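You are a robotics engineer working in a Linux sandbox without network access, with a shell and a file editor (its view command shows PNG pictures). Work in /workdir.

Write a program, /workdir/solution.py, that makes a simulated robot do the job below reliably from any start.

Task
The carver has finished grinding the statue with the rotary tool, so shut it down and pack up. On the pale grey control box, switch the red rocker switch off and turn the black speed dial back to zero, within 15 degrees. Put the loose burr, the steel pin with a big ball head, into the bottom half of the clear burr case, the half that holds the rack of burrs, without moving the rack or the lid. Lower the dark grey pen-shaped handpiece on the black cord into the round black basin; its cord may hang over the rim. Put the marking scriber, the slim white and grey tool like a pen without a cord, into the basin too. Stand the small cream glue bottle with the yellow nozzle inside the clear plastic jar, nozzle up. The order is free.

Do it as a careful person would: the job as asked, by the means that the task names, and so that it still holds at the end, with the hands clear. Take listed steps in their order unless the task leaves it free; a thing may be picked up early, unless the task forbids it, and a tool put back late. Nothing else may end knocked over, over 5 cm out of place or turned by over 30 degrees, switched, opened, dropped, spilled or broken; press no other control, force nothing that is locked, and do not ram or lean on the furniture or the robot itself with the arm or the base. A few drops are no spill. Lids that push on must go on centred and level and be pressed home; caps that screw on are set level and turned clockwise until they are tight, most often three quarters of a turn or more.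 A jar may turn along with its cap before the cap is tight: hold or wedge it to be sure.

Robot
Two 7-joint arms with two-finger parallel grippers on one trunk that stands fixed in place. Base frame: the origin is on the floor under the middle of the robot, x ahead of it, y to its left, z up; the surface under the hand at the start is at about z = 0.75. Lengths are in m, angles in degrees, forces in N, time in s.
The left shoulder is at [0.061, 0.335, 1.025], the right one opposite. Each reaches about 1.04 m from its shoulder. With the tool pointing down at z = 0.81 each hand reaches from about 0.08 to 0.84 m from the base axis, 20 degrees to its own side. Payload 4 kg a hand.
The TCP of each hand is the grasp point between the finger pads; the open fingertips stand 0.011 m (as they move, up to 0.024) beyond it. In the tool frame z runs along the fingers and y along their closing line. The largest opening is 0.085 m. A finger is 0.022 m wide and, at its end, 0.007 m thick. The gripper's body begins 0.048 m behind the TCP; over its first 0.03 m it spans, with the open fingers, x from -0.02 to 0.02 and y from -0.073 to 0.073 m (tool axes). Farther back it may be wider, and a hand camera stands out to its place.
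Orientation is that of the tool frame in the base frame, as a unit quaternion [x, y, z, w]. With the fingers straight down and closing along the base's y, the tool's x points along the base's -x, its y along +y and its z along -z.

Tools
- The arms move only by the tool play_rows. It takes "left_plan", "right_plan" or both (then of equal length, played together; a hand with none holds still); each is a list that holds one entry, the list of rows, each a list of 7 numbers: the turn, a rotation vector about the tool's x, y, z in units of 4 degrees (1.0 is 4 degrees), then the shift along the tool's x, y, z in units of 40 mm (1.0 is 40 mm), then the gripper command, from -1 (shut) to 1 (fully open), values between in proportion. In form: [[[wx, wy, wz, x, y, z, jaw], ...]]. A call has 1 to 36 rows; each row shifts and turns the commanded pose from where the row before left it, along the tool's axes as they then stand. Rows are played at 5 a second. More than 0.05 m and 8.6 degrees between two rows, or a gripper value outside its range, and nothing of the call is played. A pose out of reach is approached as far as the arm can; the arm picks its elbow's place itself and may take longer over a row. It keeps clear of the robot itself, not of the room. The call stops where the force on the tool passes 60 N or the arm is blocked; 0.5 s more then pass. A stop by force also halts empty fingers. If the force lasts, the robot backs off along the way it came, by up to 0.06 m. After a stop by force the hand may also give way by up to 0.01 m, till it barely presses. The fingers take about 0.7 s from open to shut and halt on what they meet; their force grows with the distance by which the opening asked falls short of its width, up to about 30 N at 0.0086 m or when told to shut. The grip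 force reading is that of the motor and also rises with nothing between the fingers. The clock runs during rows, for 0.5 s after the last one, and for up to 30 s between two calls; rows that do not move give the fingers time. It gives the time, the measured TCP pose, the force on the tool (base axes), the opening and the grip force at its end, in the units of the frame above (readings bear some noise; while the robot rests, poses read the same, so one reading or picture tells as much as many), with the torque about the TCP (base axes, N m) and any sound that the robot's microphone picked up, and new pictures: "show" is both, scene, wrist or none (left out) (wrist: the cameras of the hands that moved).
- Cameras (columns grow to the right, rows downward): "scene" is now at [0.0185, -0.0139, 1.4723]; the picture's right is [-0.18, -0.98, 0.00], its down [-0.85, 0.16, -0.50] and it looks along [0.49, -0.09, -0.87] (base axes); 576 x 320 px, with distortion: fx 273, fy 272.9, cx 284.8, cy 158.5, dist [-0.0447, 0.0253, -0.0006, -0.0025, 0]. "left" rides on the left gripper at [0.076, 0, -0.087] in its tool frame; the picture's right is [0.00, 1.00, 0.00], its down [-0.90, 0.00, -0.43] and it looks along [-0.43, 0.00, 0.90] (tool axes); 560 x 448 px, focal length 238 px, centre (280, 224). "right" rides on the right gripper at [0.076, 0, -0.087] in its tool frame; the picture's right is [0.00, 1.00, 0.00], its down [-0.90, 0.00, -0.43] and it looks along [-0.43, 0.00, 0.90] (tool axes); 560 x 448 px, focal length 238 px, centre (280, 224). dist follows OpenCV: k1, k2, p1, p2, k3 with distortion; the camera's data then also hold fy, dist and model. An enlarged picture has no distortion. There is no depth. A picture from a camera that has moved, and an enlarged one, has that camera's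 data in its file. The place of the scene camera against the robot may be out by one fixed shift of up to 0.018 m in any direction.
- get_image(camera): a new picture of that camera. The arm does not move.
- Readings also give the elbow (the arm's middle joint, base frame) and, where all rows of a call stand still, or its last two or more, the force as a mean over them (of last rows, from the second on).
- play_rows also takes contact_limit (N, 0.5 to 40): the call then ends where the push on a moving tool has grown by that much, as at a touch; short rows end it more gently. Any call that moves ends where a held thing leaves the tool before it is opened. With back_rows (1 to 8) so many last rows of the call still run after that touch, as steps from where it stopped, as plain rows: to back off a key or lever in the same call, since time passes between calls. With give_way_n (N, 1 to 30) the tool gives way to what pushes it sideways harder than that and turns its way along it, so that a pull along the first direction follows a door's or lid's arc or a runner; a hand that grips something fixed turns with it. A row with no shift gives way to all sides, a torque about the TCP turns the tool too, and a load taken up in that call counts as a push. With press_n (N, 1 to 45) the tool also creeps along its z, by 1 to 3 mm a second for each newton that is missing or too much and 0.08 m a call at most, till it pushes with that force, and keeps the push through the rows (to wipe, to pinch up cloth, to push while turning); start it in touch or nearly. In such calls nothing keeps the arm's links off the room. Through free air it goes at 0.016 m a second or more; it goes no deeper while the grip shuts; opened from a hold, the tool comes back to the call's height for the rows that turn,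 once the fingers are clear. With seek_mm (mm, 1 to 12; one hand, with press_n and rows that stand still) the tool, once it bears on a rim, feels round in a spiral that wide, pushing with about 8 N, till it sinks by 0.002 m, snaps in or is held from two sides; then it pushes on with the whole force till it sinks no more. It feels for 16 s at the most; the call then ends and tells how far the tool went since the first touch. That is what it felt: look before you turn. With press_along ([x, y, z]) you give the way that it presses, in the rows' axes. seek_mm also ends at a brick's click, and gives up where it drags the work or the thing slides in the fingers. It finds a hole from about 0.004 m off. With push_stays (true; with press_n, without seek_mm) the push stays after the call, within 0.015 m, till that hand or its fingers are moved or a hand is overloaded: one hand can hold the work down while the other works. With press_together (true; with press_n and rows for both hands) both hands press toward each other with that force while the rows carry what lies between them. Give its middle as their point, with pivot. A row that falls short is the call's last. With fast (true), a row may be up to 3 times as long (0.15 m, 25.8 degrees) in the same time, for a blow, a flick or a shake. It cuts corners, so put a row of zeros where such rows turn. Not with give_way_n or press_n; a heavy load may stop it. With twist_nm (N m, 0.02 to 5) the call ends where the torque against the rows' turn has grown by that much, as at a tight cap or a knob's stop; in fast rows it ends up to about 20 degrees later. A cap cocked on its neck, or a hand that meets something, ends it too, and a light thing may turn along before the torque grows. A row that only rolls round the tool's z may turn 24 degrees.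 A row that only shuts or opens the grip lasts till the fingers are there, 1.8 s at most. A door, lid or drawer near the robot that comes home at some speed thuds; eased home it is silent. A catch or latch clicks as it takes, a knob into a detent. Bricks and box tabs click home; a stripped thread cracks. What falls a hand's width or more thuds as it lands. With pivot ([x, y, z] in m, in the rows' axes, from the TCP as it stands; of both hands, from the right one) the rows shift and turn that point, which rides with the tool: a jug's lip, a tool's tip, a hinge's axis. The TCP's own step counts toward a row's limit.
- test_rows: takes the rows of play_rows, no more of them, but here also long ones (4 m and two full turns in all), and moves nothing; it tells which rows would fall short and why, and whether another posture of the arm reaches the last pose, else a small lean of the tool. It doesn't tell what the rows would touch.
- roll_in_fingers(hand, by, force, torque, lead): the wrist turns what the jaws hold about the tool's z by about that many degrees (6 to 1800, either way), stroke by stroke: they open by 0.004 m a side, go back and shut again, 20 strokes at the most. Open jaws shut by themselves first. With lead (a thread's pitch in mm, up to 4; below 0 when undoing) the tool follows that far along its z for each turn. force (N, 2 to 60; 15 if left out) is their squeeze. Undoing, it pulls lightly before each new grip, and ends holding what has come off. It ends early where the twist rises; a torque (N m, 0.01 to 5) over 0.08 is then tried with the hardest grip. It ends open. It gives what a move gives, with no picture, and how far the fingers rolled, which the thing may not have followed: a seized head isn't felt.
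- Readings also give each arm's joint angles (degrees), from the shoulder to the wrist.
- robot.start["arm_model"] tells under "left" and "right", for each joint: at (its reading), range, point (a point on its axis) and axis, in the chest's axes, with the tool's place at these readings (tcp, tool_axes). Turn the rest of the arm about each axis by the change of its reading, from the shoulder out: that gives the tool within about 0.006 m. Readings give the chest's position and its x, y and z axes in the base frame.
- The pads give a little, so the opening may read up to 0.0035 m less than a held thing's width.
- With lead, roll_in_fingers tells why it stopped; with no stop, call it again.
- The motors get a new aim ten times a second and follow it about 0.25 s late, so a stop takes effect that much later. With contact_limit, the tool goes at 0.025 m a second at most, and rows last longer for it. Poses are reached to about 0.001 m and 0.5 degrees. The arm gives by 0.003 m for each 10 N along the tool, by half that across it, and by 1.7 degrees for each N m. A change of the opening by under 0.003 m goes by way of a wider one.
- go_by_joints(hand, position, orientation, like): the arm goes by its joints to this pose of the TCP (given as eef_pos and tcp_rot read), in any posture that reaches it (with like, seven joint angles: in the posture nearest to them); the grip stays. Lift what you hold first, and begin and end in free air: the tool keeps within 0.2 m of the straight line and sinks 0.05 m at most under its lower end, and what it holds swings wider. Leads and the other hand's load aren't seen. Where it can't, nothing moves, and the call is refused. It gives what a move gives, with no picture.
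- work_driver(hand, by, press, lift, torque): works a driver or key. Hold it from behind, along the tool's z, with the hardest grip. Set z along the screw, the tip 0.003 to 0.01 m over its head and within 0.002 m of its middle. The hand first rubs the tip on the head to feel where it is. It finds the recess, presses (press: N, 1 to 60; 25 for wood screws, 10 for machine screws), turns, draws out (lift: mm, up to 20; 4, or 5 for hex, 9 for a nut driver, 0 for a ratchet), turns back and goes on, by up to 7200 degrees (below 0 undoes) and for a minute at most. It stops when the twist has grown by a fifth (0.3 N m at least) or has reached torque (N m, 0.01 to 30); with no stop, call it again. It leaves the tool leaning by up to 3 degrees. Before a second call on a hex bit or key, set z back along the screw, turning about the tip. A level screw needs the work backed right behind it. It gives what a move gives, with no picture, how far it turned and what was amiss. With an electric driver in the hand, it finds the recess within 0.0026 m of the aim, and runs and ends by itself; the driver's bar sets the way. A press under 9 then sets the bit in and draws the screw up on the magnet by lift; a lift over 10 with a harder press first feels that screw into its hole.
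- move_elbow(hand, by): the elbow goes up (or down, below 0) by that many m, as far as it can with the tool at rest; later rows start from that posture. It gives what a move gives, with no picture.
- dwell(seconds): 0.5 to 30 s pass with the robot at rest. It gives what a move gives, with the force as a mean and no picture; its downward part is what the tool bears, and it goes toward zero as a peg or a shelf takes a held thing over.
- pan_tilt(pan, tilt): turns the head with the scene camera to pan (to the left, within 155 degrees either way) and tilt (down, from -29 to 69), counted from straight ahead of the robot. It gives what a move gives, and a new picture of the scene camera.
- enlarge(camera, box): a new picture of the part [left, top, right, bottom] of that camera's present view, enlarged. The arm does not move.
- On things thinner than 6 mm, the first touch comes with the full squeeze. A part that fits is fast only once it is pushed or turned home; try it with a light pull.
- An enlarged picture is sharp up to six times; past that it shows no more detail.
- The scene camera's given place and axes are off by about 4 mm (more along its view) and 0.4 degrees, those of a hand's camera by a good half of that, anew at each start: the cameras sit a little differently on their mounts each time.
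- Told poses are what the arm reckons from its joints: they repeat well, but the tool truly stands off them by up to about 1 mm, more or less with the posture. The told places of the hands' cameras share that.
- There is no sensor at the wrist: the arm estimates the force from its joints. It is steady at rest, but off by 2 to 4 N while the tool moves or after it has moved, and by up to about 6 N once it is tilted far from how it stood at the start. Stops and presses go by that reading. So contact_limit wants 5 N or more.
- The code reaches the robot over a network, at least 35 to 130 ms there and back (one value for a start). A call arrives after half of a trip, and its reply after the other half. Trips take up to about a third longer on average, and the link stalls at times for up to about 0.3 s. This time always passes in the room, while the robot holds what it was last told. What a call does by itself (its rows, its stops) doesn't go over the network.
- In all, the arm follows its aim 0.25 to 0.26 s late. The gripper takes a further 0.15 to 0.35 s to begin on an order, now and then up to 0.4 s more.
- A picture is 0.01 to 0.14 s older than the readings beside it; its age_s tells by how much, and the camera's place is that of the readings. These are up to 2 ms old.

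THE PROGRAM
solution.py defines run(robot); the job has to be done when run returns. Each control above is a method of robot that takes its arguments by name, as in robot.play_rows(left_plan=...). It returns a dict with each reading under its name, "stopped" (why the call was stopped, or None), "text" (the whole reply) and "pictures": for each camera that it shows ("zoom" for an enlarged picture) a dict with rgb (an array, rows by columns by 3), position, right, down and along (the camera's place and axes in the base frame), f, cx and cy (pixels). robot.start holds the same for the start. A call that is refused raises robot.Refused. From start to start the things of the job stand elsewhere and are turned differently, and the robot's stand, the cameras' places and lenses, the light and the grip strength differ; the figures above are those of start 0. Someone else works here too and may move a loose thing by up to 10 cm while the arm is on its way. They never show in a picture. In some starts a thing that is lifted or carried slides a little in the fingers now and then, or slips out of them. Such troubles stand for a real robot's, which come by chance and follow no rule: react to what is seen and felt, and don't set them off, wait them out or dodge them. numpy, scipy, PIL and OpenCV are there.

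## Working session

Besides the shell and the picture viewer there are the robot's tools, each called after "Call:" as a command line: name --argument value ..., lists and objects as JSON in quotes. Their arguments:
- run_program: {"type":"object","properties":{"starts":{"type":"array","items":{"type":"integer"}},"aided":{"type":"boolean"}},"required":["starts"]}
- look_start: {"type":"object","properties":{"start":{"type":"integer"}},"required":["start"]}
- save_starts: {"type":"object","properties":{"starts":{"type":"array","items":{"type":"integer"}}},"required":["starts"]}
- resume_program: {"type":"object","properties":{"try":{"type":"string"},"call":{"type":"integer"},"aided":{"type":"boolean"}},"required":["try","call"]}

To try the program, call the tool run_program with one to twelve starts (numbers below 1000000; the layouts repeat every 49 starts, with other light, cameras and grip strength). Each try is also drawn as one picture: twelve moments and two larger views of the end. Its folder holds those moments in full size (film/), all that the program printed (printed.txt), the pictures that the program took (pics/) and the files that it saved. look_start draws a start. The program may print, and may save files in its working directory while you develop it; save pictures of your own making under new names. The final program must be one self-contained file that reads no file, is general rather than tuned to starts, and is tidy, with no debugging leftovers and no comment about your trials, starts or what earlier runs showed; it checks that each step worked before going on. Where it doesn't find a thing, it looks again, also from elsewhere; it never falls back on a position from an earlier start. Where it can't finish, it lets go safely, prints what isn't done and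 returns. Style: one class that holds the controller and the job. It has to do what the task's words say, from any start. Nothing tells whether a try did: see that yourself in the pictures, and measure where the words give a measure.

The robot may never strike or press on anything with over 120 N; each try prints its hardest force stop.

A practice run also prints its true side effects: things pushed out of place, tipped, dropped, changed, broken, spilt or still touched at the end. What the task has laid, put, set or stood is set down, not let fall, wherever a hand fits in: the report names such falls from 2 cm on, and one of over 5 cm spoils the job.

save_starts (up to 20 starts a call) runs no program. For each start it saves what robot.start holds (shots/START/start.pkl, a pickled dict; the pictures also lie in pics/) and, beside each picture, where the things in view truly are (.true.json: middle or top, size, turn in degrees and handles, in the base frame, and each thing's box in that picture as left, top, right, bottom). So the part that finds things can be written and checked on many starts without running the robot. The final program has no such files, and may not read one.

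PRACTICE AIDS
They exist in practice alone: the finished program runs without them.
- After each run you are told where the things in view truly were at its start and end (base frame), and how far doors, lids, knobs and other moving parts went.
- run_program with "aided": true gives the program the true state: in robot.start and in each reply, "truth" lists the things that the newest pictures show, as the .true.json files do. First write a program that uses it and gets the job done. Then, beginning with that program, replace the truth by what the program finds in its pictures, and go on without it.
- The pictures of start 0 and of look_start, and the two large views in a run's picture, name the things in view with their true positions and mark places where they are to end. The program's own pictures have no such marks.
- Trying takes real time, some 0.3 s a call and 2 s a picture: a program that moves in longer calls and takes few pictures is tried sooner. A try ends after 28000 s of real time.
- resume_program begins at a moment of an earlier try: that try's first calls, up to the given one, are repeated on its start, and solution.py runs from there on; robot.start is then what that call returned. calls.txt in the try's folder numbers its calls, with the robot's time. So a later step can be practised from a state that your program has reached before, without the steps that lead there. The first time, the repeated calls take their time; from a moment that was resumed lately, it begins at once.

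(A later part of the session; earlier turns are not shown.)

Call:
run_program --starts '[98,99,100,101,102,103,104,105,106,107,108,109]'

```text
start 98: the program ran to its end; ended at 267 s after 149 calls; force stops 0; side effects: none; picture: runs/013_start98/film.png
truly, at the start (base frame, m): power switch middle [0.739, -0.316, 0.842], turned to 14.0 degrees (shut -14.0, open 14.0); speed dial middle [0.799, -0.35, 0.853], turned to 150.0 degrees (shut 0.0, open 270.0); round burr middle [0.386, -0.39, 0.753], turned -90.0 degrees; burr case top [0.3, -0.291, 0.754], turned -4.0 degrees; rotary handpiece middle [0.676, 0.231, 0.763], turned 126.0 degrees; black rubber basin top [0.34, -0.01, 0.754], turned -90.0 degrees; marking scriber middle [0.506, 0.213, 0.759], turned 98.0 degrees; glue bottle middle [0.233, 0.228, 0.799], turned -176.0 degrees; plastic jar top [0.4, 0.27, 0.753], turned -90.0 degrees; ball burr middle [0.343, -0.303, 0.779], turned -4.0 degrees; flame burr middle [0.331, -0.302, 0.781], turned -4.0 degrees; drum burr middle [0.337, -0.304, 0.776], turned -4.0 degrees; drum burr middle [0.308, -0.3, 0.781], turned -4.0 degrees; ball burr middle [0.314, -0.302, 0.776], turned -4.0 degrees; flame burr middle [0.302, -0.301, 0.777], turned -4.0 degrees; handpiece rest middle [0.56, -0.35, 0.765], turned -90.0 degrees
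truly, at the end (base frame, m): power switch middle [0.737, -0.316, 0.842], turned to -14.0 degrees (shut -14.0, open 14.0); speed dial middle [0.799, -0.35, 0.853], turned to 1.7 degrees (shut 0.0, open 270.0); round burr middle [0.296, -0.262, 0.757], turned 88.0 degrees; burr case top [0.3, -0.291, 0.754], turned -4.0 degrees; rotary handpiece middle [0.34, -0.018, 0.786], turned -149.0 degrees; black rubber basin top [0.34, -0.01, 0.754], turned -90.0 degrees; marking scriber middle [0.358, 0.013, 0.763], turned 144.0 degrees; glue bottle middle [0.397, 0.27, 0.803], turned -146.0 degrees; plastic jar top [0.4, 0.27, 0.753], turned -90.0 degrees; plastic jar middle [0.4, 0.27, 0.797], turned -90.0 degrees; burr case lid middle [0.295, -0.368, 0.753], turned to 180.0 degrees (shut 0.0, open 180.0); large whetstone middle [0.58, -0.58, 0.764], turned -10.0 degrees; whetstone soaking trough middle [0.56, -0.675, 0.777], turned 0.0 degrees; ball burr middle [0.343, -0.303, 0.779], turned -4.0 degrees; flame burr middle [0.331, -0.302, 0.781], turned -4.0 degrees; needle burr middle [0.349, -0.303, 0.781], turned -4.0 degrees
truly, parts that move: power switch turns from -14 (shut) to 14 (open) degrees: 14 at the start, -14 to 14 on the way, -14 at the end; speed dial turns from 0 (shut) to 270 (open) degrees: 150 at the start, 1.7 to 150 on the way, 1.7 at the end; burr case lid turns from 0 (shut) to 180 (open) degrees: 180 at the start, 180 to 180 on the way, 180 at the end; collet ring turns from 0 (shut) to 60 (open) degrees: -0 at the start, -0 to -0 on the way, 0 at the end; burr rack turns from 0 (shut) to 75 (open) degrees: 72.1 at the start, 72.1 to 72.1 on the way, 72.1 at the end; direction switch slides from 0 (shut) to 16 (open) mm: 0 at the start, 0 to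 0 on the way, 0 at the end
All done.

start 99: the program ran to its end; ended at 268 s after 149 calls; force stops 0; side effects: none; picture: runs/013_start99/film.png
truly, at the start (base frame, m): power switch middle [0.739, -0.266, 0.842], turned to 14.0 degrees (shut -14.0, open 14.0); speed dial middle [0.799, -0.3, 0.853], turned to 150.0 degrees (shut 0.0, open 270.0); round burr middle [0.386, -0.34, 0.753], turned -90.0 degrees; burr case top [0.265, -0.246, 0.754], turned -66.0 degrees; rotary handpiece middle [0.676, 0.281, 0.763], turned 126.0 degrees; black rubber basin top [0.34, 0.04, 0.754], turned -90.0 degrees; marking scriber middle [0.506, 0.263, 0.759], turned 98.0 degrees; glue bottle middle [0.23, 0.259, 0.799], turned -180.0 degrees; plastic jar top [0.4, 0.32, 0.753], turned -90.0 degrees; plastic jar middle [0.4, 0.32, 0.797], turned -90.0 degrees; black rubber basin middle [0.34, 0.04, 0.786], turned -90.0 degrees; whetstone soaking trough middle [0.56, -0.625, 0.777], turned 0.0 degrees; ball burr middle [0.274, -0.289, 0.779], turned -67.0 degrees; collet ring middle [0.676, 0.281, 0.763], turned to -0.0 degrees (shut 0.0, open 60.0)
truly, at the end (base frame, m): power switch middle [0.737, -0.266, 0.842], turned to -14.0 degrees (shut -14.0, open 14.0); speed dial middle [0.799, -0.3, 0.853], turned to 0.5 degrees (shut 0.0, open 270.0); round burr middle [0.281, -0.24, 0.757], turned 24.0 degrees; burr case top [0.265, -0.246, 0.754], turned -66.0 degrees; rotary handpiece middle [0.339, 0.032, 0.786], turned -148.0 degrees; black rubber basin top [0.34, 0.04, 0.754], turned -90.0 degrees; marking scriber middle [0.359, 0.062, 0.763], turned 144.0 degrees; glue bottle middle [0.397, 0.321, 0.803], turned -150.0 degrees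; plastic jar middle [0.4, 0.32, 0.797], turned -90.0 degrees; whetstone soaking trough middle [0.56, -0.625, 0.777], turned 0.0 degrees; large whetstone middle [0.58, -0.53, 0.764], turned -10.0 degrees; drum burr middle [0.26, -0.257, 0.781], turned -66.0 degrees; rough prop block middle [0.689, 0.486, 0.772], turned -149.0 degrees; burr rack middle [0.252, -0.251, 0.765], turned to 72.1 degrees (shut 0.0, open 75.0); rough prop block middle [0.659, 0.649, 0.772], turned -143.0 degrees
truly, parts that move: power switch turns from -14 (shut) to 14 (open) degrees: 14 at the start, -14 to 14 on the way, -14 at the end; speed dial turns from 0 (shut) to 270 (open) degrees: 150 at the start, 0.5 to 150.3 on the way, 0.5 at the end; collet ring turns from 0 (shut) to 60 (open) degrees: -0 at the start, -0 to -0 on the way, 0 at the end; burr rack turns from 0 (shut) to 75 (open) degrees: 72.1 at the start, 72.1 to 72.1 on the way, 72.1 at the end; burr case lid turns from 0 (shut) to 180 (open) degrees: 180 at the start, 180 to 180 on the way, 180 at the end; direction switch slides from 0 (shut) to 16 (open) mm: 0 at the start, 0 to 0 on the way, 0 at the end
All done.

start 100: the program ran to its end; ended at 264 s after 147 calls; force stops 0; side effects: none; picture: runs/013_start100/film.png
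truly, at the start (base frame, m): power switch middle [0.739, -0.316, 0.842], turned to 14.0 degrees (shut -14.0, open 14.0); speed dial middle [0.799, -0.35, 0.853], turned to 150.0 degrees (shut 0.0, open 270.0); round burr middle [0.386, -0.39, 0.753], turned -90.0 degrees; burr case top [0.345, -0.241, 0.754], turned 84.0 degrees; rotary handpiece middle [0.676, 0.231, 0.763], turned 126.0 degrees; black rubber basin top [0.34, -0.01, 0.754], turned -90.0 degrees; marking scriber middle [0.506, 0.213, 0.759], turned 98.0 degrees; glue bottle middle [0.381, 0.354, 0.799], turned -121.0 degrees; plastic jar top [0.4, 0.27, 0.753], turned -90.0 degrees; plastic jar middle [0.4, 0.27, 0.797], turned -90.0 degrees; black rubber basin middle [0.34, -0.01, 0.786], turned -90.0 degrees; collet ring middle [0.676, 0.231, 0.763], turned to -0.0 degrees (shut 0.0, open 60.0)
truly, at the end (base frame, m): power switch middle [0.737, -0.316, 0.842], turned to -14.0 degrees (shut -14.0, open 14.0); speed dial middle [0.799, -0.35, 0.853], turned to 1.9 degrees (shut 0.0, open 270.0); round burr middle [0.33, -0.245, 0.757], turned -11.0 degrees; burr case top [0.345, -0.241, 0.754], turned 84.0 degrees; rotary handpiece middle [0.338, -0.018, 0.786], turned -161.0 degrees; black rubber basin top [0.34, -0.01, 0.754], turned -90.0 degrees; marking scriber middle [0.363, 0.009, 0.763], turned 131.0 degrees; glue bottle middle [0.401, 0.27, 0.803], turned -90.0 degrees; plastic jar middle [0.4, 0.27, 0.797], turned -90.0 degrees; large whetstone middle [0.58, -0.58, 0.764], turned -10.0 degrees; whetstone soaking trough middle [0.56, -0.675, 0.777], turned 0.0 degrees; drum burr middle [0.35, -0.291, 0.781], turned 82.0 degrees; ball burr middle [0.351, -0.285, 0.779], turned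 82.0 degrees; cone burr middle [0.352, -0.273, 0.781], turned 84.0 degrees; needle burr middle [0.352, -0.28, 0.779], turned 85.0 degrees; flame burr middle [0.353, -0.268, 0.778], turned 84.0 degrees
truly, parts that move: power switch turns from -14 (shut) to 14 (open) degrees: 14 at the start, -14 to 14 on the way, -14 at the end; speed dial turns from 0 (shut) to 270 (open) degrees: 150 at the start, 1.9 to 150 on the way, 1.9 at the end; collet ring turns from 0 (shut) to 60 (open) degrees: -0 at the start, -0 to -0 on the way, 0 at the end; burr rack turns from 0 (shut) to 75 (open) degrees: 75 at the start, 74.9 to 75 on the way, 74.9 at the end; burr case lid turns from 0 (shut) to 180 (open) degrees: 175.8 at the start, 175.8 to 175.8 on the way, 175.8 at the end; direction switch slides from 0 (shut) to 16 (open) mm: 0 at the start, 0 to 0 on the way, 0 at the end
All done.

start 101: the program ran to its end; ended at 348 s after 182 calls; force stops 0; side effects: none; picture: runs/013_start101/film.png
truly, at the start (base frame, m): power switch middle [0.789, -0.266, 0.842], turned to 14.0 degrees (shut -14.0, open 14.0); speed dial middle [0.849, -0.3, 0.853], turned to 150.0 degrees (shut 0.0, open 270.0); round burr middle [0.436, -0.34, 0.753], turned -90.0 degrees; burr case top [0.402, -0.208, 0.754], turned -76.0 degrees; rotary handpiece middle [0.726, 0.281, 0.763], turned 126.0 degrees; black rubber basin top [0.39, 0.04, 0.754], turned -90.0 degrees; marking scriber middle [0.556, 0.263, 0.759], turned 98.0 degrees; glue bottle middle [0.278, 0.303, 0.799], turned -50.0 degrees; plastic jar top [0.45, 0.32, 0.753], turned -90.0 degrees; plastic jar middle [0.45, 0.32, 0.797], turned -90.0 degrees; black rubber basin middle [0.39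, 0.04, 0.786], turned -90.0 degrees
truly, at the end (base frame, m): power switch middle [0.787, -0.266, 0.842], turned to -14.0 degrees (shut -14.0, open 14.0); speed dial middle [0.849, -0.3, 0.853], turned to 0.5 degrees (shut 0.0, open 270.0); round burr middle [0.418, -0.204, 0.757], turned 12.0 degrees; burr case top [0.402, -0.208, 0.754], turned -76.0 degrees; rotary handpiece middle [0.4, 0.05, 0.785], turned -159.0 degrees; black rubber basin top [0.39, 0.04, 0.754], turned -90.0 degrees; marking scriber middle [0.368, 0.018, 0.762], turned 132.0 degrees; glue bottle middle [0.452, 0.321, 0.803], turned -80.0 degrees; plastic jar top [0.45, 0.32, 0.753], turned -90.0 degrees; plastic jar middle [0.45, 0.32, 0.797], turned -90.0 degrees; whetstone soaking trough middle [0.61, -0.625, 0.777], turned 0.0 degrees; large whetstone middle [0.63, -0.53, 0.764], turned -10.0 degrees; needle burr middle [0.405, -0.258, 0.781], turned -76.0 degrees; ball burr middle [0.403, -0.252, 0.779], turned -76.0 degrees; drum burr middle [0.401, -0.247, 0.776], turned -76.0 degrees; flame burr middle [0.401, -0.241, 0.781], turned -76.0 degrees
truly, parts that move: power switch turns from -14 (shut) to 14 (open) degrees: 14 at the start, -14 to 14 on the way, -14 at the end; speed dial turns from 0 (shut) to 270 (open) degrees: 150 at the start, 0.5 to 150 on the way, 0.5 at the end; collet ring turns from 0 (shut) to 60 (open) degrees: -0 at the start, -0 to -0 on the way, 0 at the end; burr rack turns from 0 (shut) to 75 (open) degrees: 72.1 at the start, 72.1 to 72.1 on the way, 72.1 at the end; direction switch slides from 0 (shut) to 16 (open) mm: 0 at the start, 0 to 0 on the way, -0 at the end; burr case lid turns from 0 (shut) to 180 (open) degrees: 180 at the start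, 180 to 180 on the way, 180 at the end
Mishap: the bottle has slipped.
Mishap: the left arm can't get there.
All done.

start 102: the program ran to its end; ended at 266 s after 151 calls; force stops 0; side effects: none; picture: runs/013_start102/film.png
truly, at the start (base frame, m): power switch middle [0.739, -0.266, 0.842], turned to 14.0 degrees (shut -14.0, open 14.0); speed dial middle [0.799, -0.3, 0.853], turned to 150.0 degrees (shut 0.0, open 270.0); round burr middle [0.386, -0.34, 0.753], turned -90.0 degrees; burr case top [0.224, -0.191, 0.754], turned -85.0 degrees; rotary handpiece middle [0.676, 0.281, 0.763], turned 126.0 degrees; black rubber basin top [0.34, 0.04, 0.754], turned -90.0 degrees; marking scriber middle [0.506, 0.263, 0.759], turned 98.0 degrees; glue bottle middle [0.313, 0.232, 0.799], turned 26.0 degrees; plastic jar top [0.4, 0.32, 0.753], turned -90.0 degrees; plastic jar middle [0.4, 0.32, 0.797], turned -90.0 degrees; collet ring middle [0.676, 0.281, 0.763], turned to -0.0 degrees (shut 0.0, open 60.0); black rubber basin middle [0.34, 0.04, 0.786], turned -90.0 degrees; whetstone soaking trough middle [0.56, -0.625, 0.777], turned 0.0 degrees; large whetstone middle [0.58, -0.53, 0.764], turned -10.0 degrees; rough prop block middle [0.689, 0.486, 0.772], turned -149.0 degrees; needle burr middle [0.22, -0.241, 0.781], turned -85.0 degrees
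truly, at the end (base frame, m): power switch middle [0.737, -0.266, 0.842], turned to -14.0 degrees (shut -14.0, open 14.0); speed dial middle [0.799, -0.3, 0.853], turned to 1.7 degrees (shut 0.0, open 270.0); round burr middle [0.239, -0.189, 0.757], turned 5.0 degrees; burr case top [0.224, -0.191, 0.754], turned -85.0 degrees; rotary handpiece middle [0.33, 0.04, 0.784], turned -155.0 degrees; black rubber basin top [0.34, 0.04, 0.754], turned -90.0 degrees; marking scriber middle [0.362, 0.059, 0.763], turned 132.0 degrees; glue bottle middle [0.401, 0.322, 0.803], turned 55.0 degrees; plastic jar top [0.4, 0.32, 0.753], turned -90.0 degrees; plastic jar middle [0.4, 0.32, 0.797], turned -90.0 degrees; whetstone soaking trough middle [0.56, -0.625, 0.777], turned 0.0 degrees; large whetstone middle [0.58, -0.53, 0.764], turned -10.0 degrees; rough prop block middle [0.689, 0.486, 0.772], turned -149.0 degrees; rough prop block middle [0.659, 0.649, 0.772], turned -143.0 degrees
truly, parts that move: power switch turns from -14 (shut) to 14 (open) degrees: 14 at the start, -14 to 14 on the way, -14 at the end; speed dial turns from 0 (shut) to 270 (open) degrees: 150 at the start, 1.7 to 150.3 on the way, 1.7 at the end; collet ring turns from 0 (shut) to 60 (open) degrees: -0 at the start, -0 to -0 on the way, 0 at the end; burr rack turns from 0 (shut) to 75 (open) degrees: 72.1 at the start, 72.1 to 72.1 on the way, 72.1 at the end; burr case lid turns from 0 (shut) to 180 (open) degrees: 180 at the start, 180 to 180 on the way, 180 at the end; direction switch slides from 0 (shut) to 16 (open) mm: 0 at the start, 0 to 0 on the way, 0 at the end
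All done.

start 103: the program ran to its end; ended at 258 s after 148 calls; force stops 0; side effects: none; picture: runs/013_start103/film.png
truly, at the start (base frame, m): power switch middle [0.789, -0.216, 0.842], turned to 14.0 degrees (shut -14.0, open 14.0); speed dial middle [0.849, -0.25, 0.853], turned to 150.0 degrees (shut 0.0, open 270.0); round burr middle [0.436, -0.29, 0.753], turned -90.0 degrees; burr case top [0.288, -0.237, 0.754], turned -5.0 degrees; rotary handpiece middle [0.727, 0.331, 0.763], turned 126.0 degrees; black rubber basin top [0.39, 0.09, 0.754], turned -90.0 degrees; marking scriber middle [0.556, 0.313, 0.759], turned 98.0 degrees; glue bottle middle [0.285, 0.293, 0.799], turned 13.0 degrees; plastic jar top [0.45, 0.37, 0.753], turned -90.0 degrees; plastic jar middle [0.45, 0.37, 0.797], turned -90.0 degrees; black rubber basin middle [0.39, 0.09, 0.786], turned -90.0 degrees; burr case lid middle [0.282, -0.314, 0.753], turned to 180.0 degrees (shut 0.0, open 180.0); whetstone soaking trough middle [0.61, -0.575, 0.777], turned 0.0 degrees; ball burr middle [0.331, -0.25, 0.779], turned -5.0 degrees; flame burr middle [0.319, -0.248, 0.781], turned -5.0 degrees; needle burr middle [0.337, -0.25, 0.781], turned -5.0 degrees
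truly, at the end (base frame, m): power switch middle [0.787, -0.216, 0.842], turned to -14.0 degrees (shut -14.0, open 14.0); speed dial middle [0.849, -0.25, 0.853], turned to 0.0 degrees (shut 0.0, open 270.0); round burr middle [0.288, -0.221, 0.757], turned -97.0 degrees; burr case top [0.288, -0.237, 0.754], turned -5.0 degrees; rotary handpiece middle [0.387, 0.084, 0.785], turned -149.0 degrees; black rubber basin top [0.39, 0.09, 0.754], turned -90.0 degrees; marking scriber middle [0.409, 0.113, 0.763], turned 143.0 degrees; glue bottle middle [0.448, 0.371, 0.803], turned 27.0 degrees; plastic jar middle [0.45, 0.37, 0.797], turned -90.0 degrees; whetstone soaking trough middle [0.61, -0.575, 0.777], turned 0.0 degrees; burr case lid middle [0.282, -0.314, 0.753], turned to 180.0 degrees (shut 0.0, open 180.0); large whetstone middle [0.63, -0.48, 0.764], turned -10.0 degrees; ball burr middle [0.331, -0.25, 0.779], turned -5.0 degrees; needle burr middle [0.337, -0.25, 0.781], turned -5.0 degrees; flame burr middle [0.319, -0.248, 0.781], turned -5.0 degrees; drum burr middle [0.325, -0.25, 0.776], turned -5.0 degrees
truly, parts that move: power switch turns from -14 (shut) to 14 (open) degrees: 14 at the start, -14 to 14 on the way, -14 at the end; speed dial turns from 0 (shut) to 270 (open) degrees: 150 at the start, 0 to 150.1 on the way, 0 at the end; burr case lid turns from 0 (shut) to 180 (open) degrees: 180 at the start, 180 to 180 on the way, 180 at the end; collet ring turns from 0 (shut) to 60 (open) degrees: -0 at the start, -0 to -0 on the way, 0 at the end; burr rack turns from 0 (shut) to 75 (open) degrees: 72.1 at the start, 72.1 to 72.1 on the way, 72.1 at the end; direction switch slides from 0 (shut) to 16 (open) mm: 0 at the start, 0 to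 0 on the way, 0 at the end
All done.

start 104: the program ran to its end; ended at 281 s after 158 calls; force stops 0; side effects: none; picture: runs/013_start104/film.png
truly, at the start (base frame, m): power switch middle [0.739, -0.316, 0.842], turned to 14.0 degrees (shut -14.0, open 14.0); speed dial middle [0.799, -0.35, 0.853], turned to 150.0 degrees (shut 0.0, open 270.0); round burr middle [0.386, -0.39, 0.753], turned -90.0 degrees; burr case top [0.267, -0.188, 0.754], turned 8.0 degrees; rotary handpiece middle [0.676, 0.231, 0.763], turned 126.0 degrees; black rubber basin top [0.34, -0.01, 0.754], turned -90.0 degrees; marking scriber middle [0.506, 0.213, 0.759], turned 98.0 degrees; glue bottle middle [0.308, 0.414, 0.799], turned 50.0 degrees; plastic jar top [0.4, 0.27, 0.753], turned -90.0 degrees; plastic jar middle [0.4, 0.27, 0.797], turned -90.0 degrees; black rubber basin middle [0.34, -0.01, 0.786], turned -90.0 degrees; whetstone soaking trough middle [0.56, -0.675, 0.777], turned 0.0 degrees; large whetstone middle [0.58, -0.58, 0.764], turned -10.0 degrees; collet ring middle [0.676, 0.231, 0.763], turned to -0.0 degrees (shut 0.0, open 60.0)
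truly, at the end (base frame, m): power switch middle [0.737, -0.316, 0.842], turned to -14.0 degrees (shut -14.0, open 14.0); speed dial middle [0.799, -0.35, 0.853], turned to 0.9 degrees (shut 0.0, open 270.0); round burr middle [0.265, -0.174, 0.757], turned 98.0 degrees; burr case top [0.267, -0.188, 0.754], turned 8.0 degrees; rotary handpiece middle [0.35, -0.002, 0.786], turned -158.0 degrees; black rubber basin top [0.34, -0.01, 0.754], turned -90.0 degrees; marking scriber middle [0.316, -0.032, 0.763], turned 132.0 degrees; glue bottle middle [0.401, 0.27, 0.803], turned 35.0 degrees; plastic jar middle [0.4, 0.27, 0.797], turned -90.0 degrees; large whetstone middle [0.58, -0.58, 0.764], turned -10.0 degrees; whetstone soaking trough middle [0.56, -0.675, 0.777], turned 0.0 degrees; handpiece rest middle [0.56, -0.35, 0.765], turned -90.0 degrees; rough prop block middle [0.659, 0.599, 0.772], turned -143.0 degrees; burr case lid middle [0.278, -0.264, 0.753], turned to 180.0 degrees (shut 0.0, open 180.0); rough prop block middle [0.689, 0.436, 0.772], turned -149.0 degrees
truly, parts that move: power switch turns from -14 (shut) to 14 (open) degrees: 14 at the start, -14 to 14 on the way, -14 at the end; speed dial turns from 0 (shut) to 270 (open) degrees: 150 at the start, 0.9 to 150.2 on the way, 0.9 at the end; collet ring turns from 0 (shut) to 60 (open) degrees: -0 at the start, -0 to -0 on the way, 0 at the end; burr case lid turns from 0 (shut) to 180 (open) degrees: 180 at the start, 180 to 180 on the way, 180 at the end; burr rack turns from 0 (shut) to 75 (open) degrees: 72.1 at the start, 72.1 to 72.1 on the way, 72.1 at the end; direction switch slides from 0 (shut) to 16 (open) mm: 0 at the start, 0 to 0 on the way, 0 at the end
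All done.

start 105: the program ran to its end; ended at 274 s after 150 calls; force stops 0; side effects: none; picture: runs/013_start105/film.png
truly, at the start (base frame, m): power switch middle [0.789, -0.266, 0.842], turned to 14.0 degrees (shut -14.0, open 14.0); speed dial middle [0.849, -0.3, 0.853], turned to 150.0 degrees (shut 0.0, open 270.0); round burr middle [0.436, -0.34, 0.753], turned -90.0 degrees; burr case top [0.332, -0.176, 0.754], turned -57.0 degrees; rotary handpiece middle [0.726, 0.281, 0.763], turned 126.0 degrees; black rubber basin top [0.39, 0.04, 0.754], turned -90.0 degrees; marking scriber middle [0.556, 0.263, 0.759], turned 98.0 degrees; glue bottle middle [0.323, 0.492, 0.799], turned -84.0 degrees; plastic jar top [0.45, 0.32, 0.753], turned -90.0 degrees; plastic jar middle [0.45, 0.32, 0.797], turned -90.0 degrees; black rubber basin middle [0.39, 0.04, 0.786], turned -90.0 degrees; collet ring middle [0.726, 0.281, 0.763], turned to -0.0 degrees (shut 0.0, open 60.0); whetstone soaking trough middle [0.61, -0.625, 0.777], turned 0.0 degrees
truly, at the end (base frame, m): power switch middle [0.788, -0.266, 0.842], turned to -14.0 degrees (shut -14.0, open 14.0); speed dial middle [0.849, -0.3, 0.853], turned to 1.4 degrees (shut 0.0, open 270.0); round burr middle [0.344, -0.17, 0.757], turned 31.0 degrees; burr case top [0.332, -0.176, 0.754], turned -57.0 degrees; rotary handpiece middle [0.4, 0.049, 0.785], turned -158.0 degrees; black rubber basin top [0.39, 0.04, 0.754], turned -90.0 degrees; marking scriber middle [0.367, 0.018, 0.763], turned 132.0 degrees; glue bottle middle [0.453, 0.323, 0.803], turned -115.0 degrees; plastic jar top [0.45, 0.32, 0.753], turned -90.0 degrees; plastic jar middle [0.45, 0.32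, 0.797], turned -90.0 degrees; whetstone soaking trough middle [0.61, -0.625, 0.777], turned 0.0 degrees; large whetstone middle [0.63, -0.53, 0.764], turned -10.0 degrees; needle burr middle [0.351, -0.223, 0.781], turned -57.0 degrees; ball burr middle [0.347, -0.218, 0.779], turned -57.0 degrees
truly, parts that move: power switch turns from -14 (shut) to 14 (open) degrees: 14 at the start, -14 to 14 on the way, -14 at the end; speed dial turns from 0 (shut) to 270 (open) degrees: 150 at the start, 1.4 to 150 on the way, 1.4 at the end; collet ring turns from 0 (shut) to 60 (open) degrees: -0 at the start, -0 to -0 on the way, 0 at the end; burr rack turns from 0 (shut) to 75 (open) degrees: 72.1 at the start, 72.1 to 72.1 on the way, 72.1 at the end; burr case lid turns from 0 (shut) to 180 (open) degrees: 180 at the start, 180 to 180 on the way, 180 at the end; direction switch slides from 0 (shut) to 16 (open) mm: 0 at the start, 0 to 0 on the way, 0 at the end
All done.

start 106: the program ran to its end; ended at 297 s after 168 calls; force stops 0; side effects: none; picture: runs/013_start106/film.png
truly, at the start (base frame, m): power switch middle [0.739, -0.266, 0.842], turned to 14.0 degrees (shut -14.0, open 14.0); speed dial middle [0.799, -0.3, 0.853], turned to 150.0 degrees (shut 0.0, open 270.0); round burr middle [0.386, -0.34, 0.753], turned -90.0 degrees; burr case top [0.345, -0.239, 0.754], turned -85.0 degrees; rotary handpiece middle [0.676, 0.281, 0.763], turned 126.0 degrees; black rubber basin top [0.34, 0.04, 0.754], turned -90.0 degrees; marking scriber middle [0.506, 0.263, 0.759], turned 98.0 degrees; glue bottle middle [0.29, 0.366, 0.799], turned -98.0 degrees; plastic jar top [0.4, 0.32, 0.753], turned -90.0 degrees; plastic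 jar middle [0.4, 0.32, 0.797], turned -90.0 degrees; black rubber basin middle [0.34, 0.04, 0.786], turned -90.0 degrees; whetstone soaking trough middle [0.56, -0.625, 0.777], turned 0.0 degrees; ball burr middle [0.34, -0.283, 0.779], turned -85.0 degrees; large whetstone middle [0.58, -0.53, 0.764], turned -10.0 degrees; drum burr middle [0.338, -0.277, 0.776], turned -85.0 degrees; flame burr middle [0.339, -0.272, 0.781], turned -85.0 degrees
truly, at the end (base frame, m): power switch middle [0.737, -0.266, 0.842], turned to -14.0 degrees (shut -14.0, open 14.0); speed dial middle [0.799, -0.3, 0.853], turned to 1.5 degrees (shut 0.0, open 270.0); round burr middle [0.36, -0.238, 0.757], turned 6.0 degrees; burr case top [0.345, -0.239, 0.754], turned -85.0 degrees; rotary handpiece middle [0.337, 0.035, 0.785], turned -150.0 degrees; black rubber basin top [0.34, 0.04, 0.754], turned -90.0 degrees; marking scriber middle [0.358, 0.063, 0.763], turned 144.0 degrees; glue bottle middle [0.402, 0.321, 0.803], turned -113.0 degrees; plastic jar top [0.4, 0.32, 0.753], turned -90.0 degrees; plastic jar middle [0.4, 0.32, 0.797], turned -90.0 degrees; whetstone soaking trough middle [0.56, -0.625, 0.777], turned 0.0 degrees; large whetstone middle [0.58, -0.53, 0.764], turned -10.0 degrees; drum burr middle [0.337, -0.248, 0.781], turned -85.0 degrees; burr rack middle [0.331, -0.24, 0.765], turned to 72.1 degrees (shut 0.0, open 75.0); rough prop block middle [0.689, 0.486, 0.772], turned -149.0 degrees; rough prop block middle [0.659, 0.649, 0.772], turned -143.0 degrees
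truly, parts that move: power switch turns from -14 (shut) to 14 (open) degrees: 14 at the start, -14 to 14 on the way, -14 at the end; speed dial turns from 0 (shut) to 270 (open) degrees: 150 at the start, 1.5 to 150 on the way, 1.5 at the end; collet ring turns from 0 (shut) to 60 (open) degrees: -0 at the start, -0 to -0 on the way, 0 at the end; burr rack turns from 0 (shut) to 75 (open) degrees: 72.1 at the start, 72.1 to 72.1 on the way, 72.1 at the end; burr case lid turns from 0 (shut) to 180 (open) degrees: 180 at the start, 180 to 180 on the way, 180 at the end; direction switch slides from 0 (shut) to 16 (open) mm: 0 at the start, 0 to 0 on the way, 0 at the end
All done.

start 107: the program ran to its end; ended at 247 s after 144 calls; force stops 0; side effects: none; picture: runs/013_start107/film.png
truly, at the start (base frame, m): power switch middle [0.789, -0.266, 0.842], turned to 14.0 degrees (shut -14.0, open 14.0); speed dial middle [0.849, -0.3, 0.853], turned to 150.0 degrees (shut 0.0, open 270.0); round burr middle [0.436, -0.34, 0.753], turned -90.0 degrees; burr case top [0.304, -0.189, 0.754], turned 129.0 degrees; rotary handpiece middle [0.726, 0.281, 0.763], turned 126.0 degrees; black rubber basin top [0.39, 0.04, 0.754], turned -90.0 degrees; marking scriber middle [0.556, 0.263, 0.759], turned 98.0 degrees; glue bottle middle [0.383, 0.236, 0.799], turned 78.0 degrees; plastic jar top [0.45, 0.32, 0.753], turned -90.0 degrees; drum burr middle [0.342, -0.222, 0.781], turned 129.0 degrees; ball burr middle [0.339, -0.217, 0.778], turned 129.0 degrees; cone burr middle [0.331, -0.208, 0.781], turned 129.0 degrees; needle burr middle [0.335, -0.212, 0.778], turned 129.0 degrees; flame burr middle [0.328, -0.203, 0.777], turned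 129.0 degrees; drum burr middle [0.325, -0.198, 0.777], turned 129.0 degrees; ball burr middle [0.321, -0.193, 0.776], turned 129.0 degrees
truly, at the end (base frame, m): power switch middle [0.787, -0.266, 0.842], turned to -14.0 degrees (shut -14.0, open 14.0); speed dial middle [0.849, -0.3, 0.853], turned to 1.1 degrees (shut 0.0, open 270.0); round burr middle [0.293, -0.209, 0.757], turned 41.0 degrees; burr case top [0.304, -0.189, 0.754], turned 129.0 degrees; rotary handpiece middle [0.398, 0.05, 0.785], turned -158.0 degrees; black rubber basin top [0.39, 0.04, 0.754], turned -90.0 degrees; marking scriber middle [0.367, 0.02, 0.763], turned 131.0 degrees; glue bottle middle [0.452, 0.321, 0.803], turned 97.0 degrees; plastic jar top [0.45, 0.32, 0.753], turned -90.0 degrees; plastic jar middle [0.45, 0.32, 0.797], turned -90.0 degrees; whetstone soaking trough middle [0.61, -0.625, 0.777], turned 0.0 degrees; large whetstone middle [0.63, -0.53, 0.764], turned -10.0 degrees; drum burr middle [0.342, -0.222, 0.781], turned 129.0 degrees
truly, parts that move: power switch turns from -14 (shut) to 14 (open) degrees: 14 at the start, -14 to 14 on the way, -14 at the end; speed dial turns from 0 (shut) to 270 (open) degrees: 150 at the start, 1.1 to 150.1 on the way, 1.1 at the end; collet ring turns from 0 (shut) to 60 (open) degrees: -0 at the start, -0 to -0 on the way, 0 at the end; direction switch slides from 0 (shut) to 16 (open) mm: 0 at the start, 0 to 0 on the way, -0 at the end; burr rack turns from 0 (shut) to 75 (open) degrees: 72.1 at the start, 72.1 to 72.1 on the way, 72.1 at the end; burr case lid turns from 0 (shut) to 180 (open) degrees: 180 at the start, 180 to 180 on the way, 180 at the end
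All done.

start 108: the program ran to its end; ended at 266 s after 149 calls; force stops 0; side effects: none; picture: runs/013_start108/film.png
truly, at the start (base frame, m): power switch middle [0.739, -0.216, 0.842], turned to 14.0 degrees (shut -14.0, open 14.0); speed dial middle [0.799, -0.25, 0.853], turned to 150.0 degrees (shut 0.0, open 270.0); round burr middle [0.386, -0.29, 0.753], turned -90.0 degrees; burr case top [0.341, -0.199, 0.754], turned -44.0 degrees; rotary handpiece middle [0.677, 0.331, 0.763], turned 126.0 degrees; black rubber basin top [0.34, 0.09, 0.754], turned -90.0 degrees; marking scriber middle [0.506, 0.313, 0.759], turned 98.0 degrees; glue bottle middle [0.225, 0.437, 0.799], turned -7.0 degrees; plastic jar top [0.4, 0.37, 0.753], turned -90.0 degrees; plastic jar middle [0.4, 0.37, 0.797], turned -90.0 degrees; whetstone soaking trough middle [0.56, -0.575, 0.777], turned 0.0 degrees; large whetstone middle [0.58, -0.48, 0.764], turned -10.0 degrees; black rubber basin middle [0.34, 0.09, 0.786], turned -90.0 degrees; collet ring middle [0.676, 0.331, 0.763], turned to -0.0 degrees (shut 0.0, open 60.0)
truly, at the end (base frame, m): power switch middle [0.737, -0.216, 0.842], turned to -14.0 degrees (shut -14.0, open 14.0); speed dial middle [0.799, -0.25, 0.853], turned to 0.0 degrees (shut 0.0, open 270.0); round burr middle [0.338, -0.187, 0.757], turned 40.0 degrees; burr case top [0.341, -0.199, 0.754], turned -44.0 degrees; rotary handpiece middle [0.335, 0.086, 0.785], turned -147.0 degrees; black rubber basin top [0.34, 0.09, 0.754], turned -90.0 degrees; marking scriber middle [0.357, 0.114, 0.763], turned 144.0 degrees; glue bottle middle [0.397, 0.369, 0.803], turned -37.0 degrees; plastic jar middle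 [0.4, 0.37, 0.797], turned -90.0 degrees; whetstone soaking trough middle [0.56, -0.575, 0.777], turned 0.0 degrees; large whetstone middle [0.58, -0.48, 0.764], turned -10.0 degrees; needle burr middle [0.37, -0.24, 0.781], turned -44.0 degrees; ball burr middle [0.366, -0.236, 0.779], turned -44.0 degrees; drum burr middle [0.361, -0.233, 0.776], turned -44.0 degrees; flame burr middle [0.358, -0.228, 0.781], turned -44.0 degrees; rough prop block middle [0.689, 0.536, 0.772], turned -149.0 degrees
truly, parts that move: power switch turns from -14 (shut) to 14 (open) degrees: 14 at the start, -14 to 14 on the way, -14 at the end; speed dial turns from 0 (shut) to 270 (open) degrees: 150 at the start, 0 to 150 on the way, 0 at the end; collet ring turns from 0 (shut) to 60 (open) degrees: -0 at the start, -0 to -0 on the way, 0 at the end; burr rack turns from 0 (shut) to 75 (open) degrees: 72.1 at the start, 72.1 to 72.1 on the way, 72.1 at the end; direction switch slides from 0 (shut) to 16 (open) mm: 0 at the start, 0 to 0 on the way, 0 at the end; burr case lid turns from 0 (shut) to 180 (open) degrees: 180 at the start, 180 to 180 on the way, 180 at the end
All done.

start 109: the program ran to its end; ended at 261 s after 156 calls; force stops 0; side effects: none; picture: runs/013_start109/film.png
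truly, at the start (base frame, m): power switch middle [0.739, -0.266, 0.842], turned to 14.0 degrees (shut -14.0, open 14.0); speed dial middle [0.799, -0.3, 0.853], turned to 150.0 degrees (shut 0.0, open 270.0); round burr middle [0.386, -0.34, 0.753], turned -90.0 degrees; burr case top [0.314, -0.202, 0.754], turned 123.0 degrees; rotary handpiece middle [0.676, 0.281, 0.763], turned 126.0 degrees; black rubber basin top [0.34, 0.04, 0.754], turned -90.0 degrees; marking scriber middle [0.506, 0.263, 0.759], turned 98.0 degrees; glue bottle middle [0.361, 0.459, 0.799], turned -155.0 degrees; plastic jar top [0.4, 0.32, 0.753], turned -90.0 degrees; whetstone soaking trough middle [0.56, -0.625, 0.777], turned 0.0 degrees; large whetstone middle [0.58, -0.53, 0.764], turned -10.0 degrees; plastic jar middle [0.4, 0.32, 0.797], turned -90.0 degrees; black rubber basin middle [0.34, 0.04, 0.786], turned -90.0 degrees
truly, at the end (base frame, m): power switch middle [0.737, -0.266, 0.842], turned to -14.0 degrees (shut -14.0, open 14.0); speed dial middle [0.8, -0.298, 0.853], turned to 2.4 degrees (shut 0.0, open 270.0); round burr middle [0.303, -0.224, 0.757], turned 33.0 degrees; burr case top [0.314, -0.202, 0.754], turned 123.0 degrees; rotary handpiece middle [0.348, 0.05, 0.785], turned -157.0 degrees; black rubber basin top [0.34, 0.04, 0.754], turned -90.0 degrees; marking scriber middle [0.32, 0.018, 0.762], turned 132.0 degrees; glue bottle middle [0.402, 0.32, 0.803], turned 175.0 degrees; plastic jar top [0.4, 0.32, 0.753], turned -90.0 degrees; plastic jar middle [0.4, 0.32, 0.797], turned -90.0 degrees; whetstone soaking trough middle [0.56, -0.625, 0.777], turned 0.0 degrees; large whetstone middle [0.58, -0.53, 0.764], turned -10.0 degrees; drum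 burr middle [0.348, -0.238, 0.781], turned 123.0 degrees; rough prop block middle [0.689, 0.486, 0.772], turned -149.0 degrees; rough prop block middle [0.659, 0.649, 0.772], turned -143.0 degrees
truly, parts that move: power switch turns from -14 (shut) to 14 (open) degrees: 14 at the start, -14 to 14 on the way, -14 at the end; speed dial turns from 0 (shut) to 270 (open) degrees: 150 at the start, 2.4 to 150 on the way, 2.4 at the end; collet ring turns from 0 (shut) to 60 (open) degrees: -0 at the start, -0 to -0 on the way, 0 at the end; burr rack turns from 0 (shut) to 75 (open) degrees: 72.1 at the start, 72.1 to 72.1 on the way, 72.1 at the end; direction switch slides from 0 (shut) to 16 (open) mm: 0 at the start, 0 to 0 on the way, 0 at the end; burr case lid turns from 0 (shut) to 180 (open) degrees: 180 at the start, 180 to 180 on the way, 180 at the end
All done.
```

```bash
cd /workdir/runs/013_start101; cut -c1-190 log.txt | grep -v 'get_image\|enlarge' | awk '/is_stowed bottle/{f=1} f' | head -110
```

```text
>is_stowed bottle [625s]
>look_down_on left jar [625s]
  #124 t=239.1 l10 [0.4045, 0.3181, 0.9243] y-180 l0 F[0.6, -0.2, -1.6] w0.0607 g0.2 q[-7, 15, -11, 115, 3, 51, -6] 
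  SPOT jar #126 [0.97 0.97 z0.98] at [0.4522, 0.3202, 0.75] h0 cal [-2.0, -0.4, -1.5]
<is_stowed False
>stow bottle [634s]
>pick bottle [634s]
>hover_over bottle [634s]
  PLAN left 0.04 0.6
  #127 t=241.9 l6 [0.2984, 0.293, 0.9448] y165 l9 F[-0.4, 0.2, -0.7] w0.0396 g0.1 q[-4, 6, -15, 122, 3, 61, 2] 
  SPOT bottle #129 [0.87 0.89 z0.92] at [0.278, 0.3027, 0.75] h0 cal [-2.0, -0.4, -1.5]
  #130 t=243.3 l2 [0.2951, 0.2982, 0.9152] y165 l9 F[0.3, 0.6, -0.4] w0.0396 g0.1 q[-4, 9, -15, 126, 4, 54, 2] 
  #131 t=247.3 l11 [0.2835, 0.3013, 0.8378] y165 l9 F[-0.5, 0.1, -0.7] w0.0396 g0.0 q[-4, 19, -15, 135, 10, 36, -4] 
  #132 t=248.9 l5 [0.2812, 0.3019, 0.8263] y165 l9 F[0.1, 0.5, -0.3] w0.0396 g0.1 q[-3, 21, -14, 136, 10, 33, -5] 
  #133 t=250.4 l2 [0.2813, 0.3018, 0.8264] y165 l9 F[-0.4, 0.9, -0.1] w0.0187 g27.6 q[-3, 21, -14, 136, 11, 33, -5] 
  #134 t=251.8 l4 [0.2824, 0.3015, 0.848] y165 l9 F[-0.7, 0.5, -1.3] w0.0187 g27.9 q[-5, 17, -16, 134, 9, 38, -3] 
<pick left
>set_down left [665s]
>look_down_on left jar 179.5524877583061 [665s]
  #135 t=254.0 l12 [0.3135, 0.3069, 0.9492] y169 l7 F[0.4, 0.4, -1.5] w0.0 g23.1 q[-8, 6, -16, 121, 3, 60, 3] stopped in row 8 (left hand): the held thing left the tool; the commanded pose i
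!look_down_on RuntimeError the bottle has slipped
!set_down RuntimeError the bottle has slipped
!stow RuntimeError the bottle has slipped
>recover [670s]
  #136 t=255.7 l2 [0.313, 0.3067, 0.9494] y169 l7 F[0.5, 0.7, 0.1] w0.0259 g0.1 q[-8, 6, -16, 121, 3, 60, 3] 
>is_stowed bottle [672s]
>look_down_on left jar [672s]
  #137 t=258.1 l6 [0.4064, 0.3201, 0.9283] y180 l0 F[0.2, 1.1, -0.6] w0.06 g0.0 q[-8, 14, -12, 114, 4, 52, -6] 
  SPOT jar #139 [0.98 0.98 z0.99] at [0.4524, 0.3201, 0.75] h0 cal [-2.0, -0.4, -1.5]
  SPOT bottle #139 [] NONE cal [-2.0, -0.4, -1.5]
<is_stowed False
>stow bottle [681s]
  #140 t=261.2 l7 [0.2696, 0.3072, 0.9405] y180 l0 F[0.8, -0.1, 0.3] w0.0847 g0.0 q[-9, -5, -14, 133, -1, 52, -4] 
  SPOT bottle #141 [] NONE cal [-2.0, -0.4, -1.5]
  SPOT fallen bottle #142 [0.84 0.38 0.30 z0.94] at [0.2763, 0.3829, 0.75] h92 cal [-2.0, -0.4, -1.5]
>pick fallen bottle [690s]
>hover_over fallen bottle [690s]
  PLAN left 0.06 6.3
  #143 t=266.4 l17 [0.2754, 0.4082, 0.8845] y-88 l25 F[0.0, 0.7, -0.8] w0.06 g0.0 q[-34, 17, 14, 130, -26, 55, -26] 
  SPOT fallen bottle #145 [0.78 0.38 0.78 z0.82] at [0.2765, 0.3802, 0.75] h93 cal [-2.0, -0.4, -1.5]
  #146 t=267.9 l2 [0.2753, 0.391, 0.8569] y-88 l25 F[-2.4, 1.2, -1.2] w0.06 g0.1 q[-33, 20, 12, 134, -31, 48, -22] 
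  #147 t=271.9 l11 [0.2779, 0.36, 0.7865] y-87 l25 F[-1.7, -0.1, -0.3] w0.06 g0.1 q[-36, 33, 2, 140, -46, 30, -10] 
  #148 t=273.8 l6 [0.2781, 0.3541, 0.7757] y-87 l25 F[-1.5, 0.0, 0.2] w0.06 g0.1 q[-37, 35, 0, 141, -50, 27, -7] 
  #149 t=275.4 l2 [0.2782, 0.3542, 0.7758] y-87 l25 F[-0.7, -0.6, 0.2] w0.0343 g27.4 q[-37, 35, 0, 141, -50, 27, -7] 
  #150 t=276.9 l4 [0.2785, 0.3546, 0.7977] y-87 l25 F[-0.7, -0.4, -1.1] w0.0343 g27.8 q[-34, 30, 3, 141, -45, 32, -13] 
<pick left
>set_down left [721s]
>lower left [721s]
  #151 t=282.8 l20 [0.3555, 0.2896, 0.9835] y-140 l65 F[-1.2, 0.5, 0.4] w0.0343 g27.8 q[-63, -40, -105, 142, 54, 33, -136] 
  #152 t=291.2 l27 [0.355, 0.2895, 0.9376] y-140 l65 F[-1.8, 0.1, 1.1] w0.0343 g28.2 q[-85, -37, -138, 145, 71, 43, -166]  left hand out of reach, approached as far as the arm can: row 24 (r
  #153 t=297.4 l28 [0.3552, 0.2901, 0.9843] y-139 l65 F[-2.0, 0.2, 0.4] w0.0 g22.5 q[-80, -26, -134, 143, 66, 52, -154] stopped in row 28 (left hand): the held thing left the tool; the comma
!lower RuntimeError the left arm can't get there
!set_down RuntimeError the left arm can't get there
!stow RuntimeError the left arm can't get there
>recover [768s]
  #154 t=299.1 l2 [0.3552, 0.2901, 0.9843] y-139 l65 F[-1.6, -0.1, 0.7] w0.0547 g0.1 q[-80, -26, -134, 143, 66, 52, -154] 
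>is_stowed bottle [771s]
>look_down_on left jar [771s]
  #155 t=304.0 l14 [0.4058, 0.3197, 0.925] y-180 l0 F[1.0, 0.5, -0.4] w0.06 g0.1 q[-152, -17, -142, 114, -13, 52, 16] 
  SPOT jar #157 [0.97 0.97 z0.99] at [0.4519, 0.3206, 0.75] h0 cal [-2.0, -0.4, -1.5]
  SPOT bottle #157 [] NONE cal [-2.0, -0.4, -1.5]
<is_stowed False
>stow bottle [781s]
  #158 t=306.7 l5 [0.3325, 0.3079, 0.9417] y180 l0 F[0.0, 0.9, -0.4] w0.0852 g0.0 q[-138, -6, -135, 123, -6, 53, 7] 
  SPOT bottle #160 [0.89 z0.91] at [0.3496, 0.2922, 0.75] h0 cal [-2.0, -0.4, -1.5]
  SPOT fallen bottle #160 [] NONE cal [-2.0, -0.4, -1.5]
>pick bottle [789s]
>hover_over bottle [789s]
  PLAN left 0.04 0.0
  #161 t=308.6 l4 [0.3497, 0.2921, 0.9462] y165 l0 F[-0.7, 0.6, 0.2] w0.0401 g0.0 q[-138, -8, -136, 120, -7, 54, 20] 
  SPOT bottle #163 [0.84 0.84 z0.85] at [0.3486, 0.2925, 0.75] h0 cal [-2.0, 0.0, -1.5]
  #164 t=310.2 l2 [0.348, 0.2933, 0.9175] y165 l0 F[1.3, 0.2, -1.5] w0.0401 g0.0 q[-142, -11, -139, 124, -10, 48, 24] 
  #165 t=314.2 l11 [0.349, 0.2921, 0.8379] y165 l0 F[0.8, 0.5, 0.6] w0.0401 g0.1 q[-148, -22, -143, 131, -25, 33, 39] 
  #166 t=315.9 l5 [0.3492, 0.292, 0.827] y165 l0 F[0.4, 0.4, -0.1] w0.0401 g0.0 q[-150, -24, -144, 131, -27, 32, 41] 
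  #167 t=317.5 l2 [0.3491, 0.292, 0.8269] y165 l0 F[1.4, -0.8, 0.1] w0.0187 g28.3 q[-150, -24, -144, 131, -27, 32, 41] 
  #168 t=319.0 l4 [0.3487, 0.292, 0.849] y165 l0 F[-0.3, 0.4, -0.8] w0.0187 g27.7 q[-146, -21, -140, 130, -23, 36, 37] 
<pick left
>set_down left [812s]
>look_down_on left jar -179.59112029479067 [812s]
  #169 t=321.4 l9 [0.406, 0.3199, 0.9464] y180 l0 F[-0.8, -0.3, -0.2] w0.0187 g27.6 q[-143, -17, -131, 112, -15, 58, 19] 
  SPOT jar #171 [0.93 0.93 z0.93] at [0.4517, 0.3202, 0.75] h0 cal [-2.0, 0.0, -1.5]
>lower left [822s]
  #172 t=323.6 l5 [0.4526, 0.3203, 0.9476] y-180 l1 F[-0.5, 0.1, -1.2] w0.0187 g27.9 q[-147, -24, -132, 103, -20, 63, 22] 
  #173 t=328.3 l14 [0.4526, 0.3204, 0.851] y-180 l0 F[0.7, 0.0, 0.1] w0.0187 g27.5 q[-153, -32, -138, 112, -29, 47, 30] 
  #174 t=330.8 l13 [0.4528, 0.3206, 0.8308] y-180 l0 F[-0.3, -0.1, 0.7] w0.0187 g28.2 q[-155, -34, -141, 113, -30, 44, 31] stopped in row 9 (left hand): the force on the tool changed by as m
  #175 t=331.9 l6 [0.4529, 0.3207, 0.8308] y-180 l0 F[-0.9, -0.6, 0.0] w0.0187 g27.8 q[-154, -34, -141, 113, -31, 44, 31] stopped in row 3 (left hand): the force on the tool changed by as mu
<lower -9.835106673949934e-05
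  #176 t=333.4 l2 [0.4529, 0.3207, 0.8308] y-180 l0 F[-1.2, -1.0, -0.7] w0.0257 g0.1 q[-155, -34, -141, 113, -31, 44, 32] 
  #177 t=336.0 l10 [0.4517, 0.3203, 0.9305] y-180 l0 F[-0.9, -0.1, -0.1] w0.0257 g0.2 q[-149, -25, -134, 106, -21, 59, 23] 
>is_stowed bottle [857s]
>look_down_on left jar [857s]
  #178 t=338.3 l5 [0.4055, 0.3193, 0.9289] y-180 l0 F[0.3, -0.7, -0.5] w0.0607 g0.0 q[-143, -19, -130, 114, -18, 55, 21] 
  SPOT jar #180 [0.98 0.98 z0.98] at [0.4519, 0.3204, 0.75] h0 cal [-2.0, 0.0, -1.5]
  SPOT bottle #180 [z0.95 z0.95 z0.95] at [0.4527, 0.3212, 0.754] h15 cal [-2.0, 0.0, -1.5]
<is_stowed True
  #181 t=341.2 l9 [0.3602, 0.4999, 1.0698] y180 l0 F[-1.4, 0.6, 0.7] w0.0607 g0.0 q[-158, -12, -114, 96, -11, 80, 46] 
  #182 go_by_joints {'hand': 'left', 'position': [0.36, 0.5, 1.07], 'orientation': [1, 0, 0, 0], 'li [-64.0, 12.2, -33.2, 90.5, 7.0, 79.3, 30.3]
```

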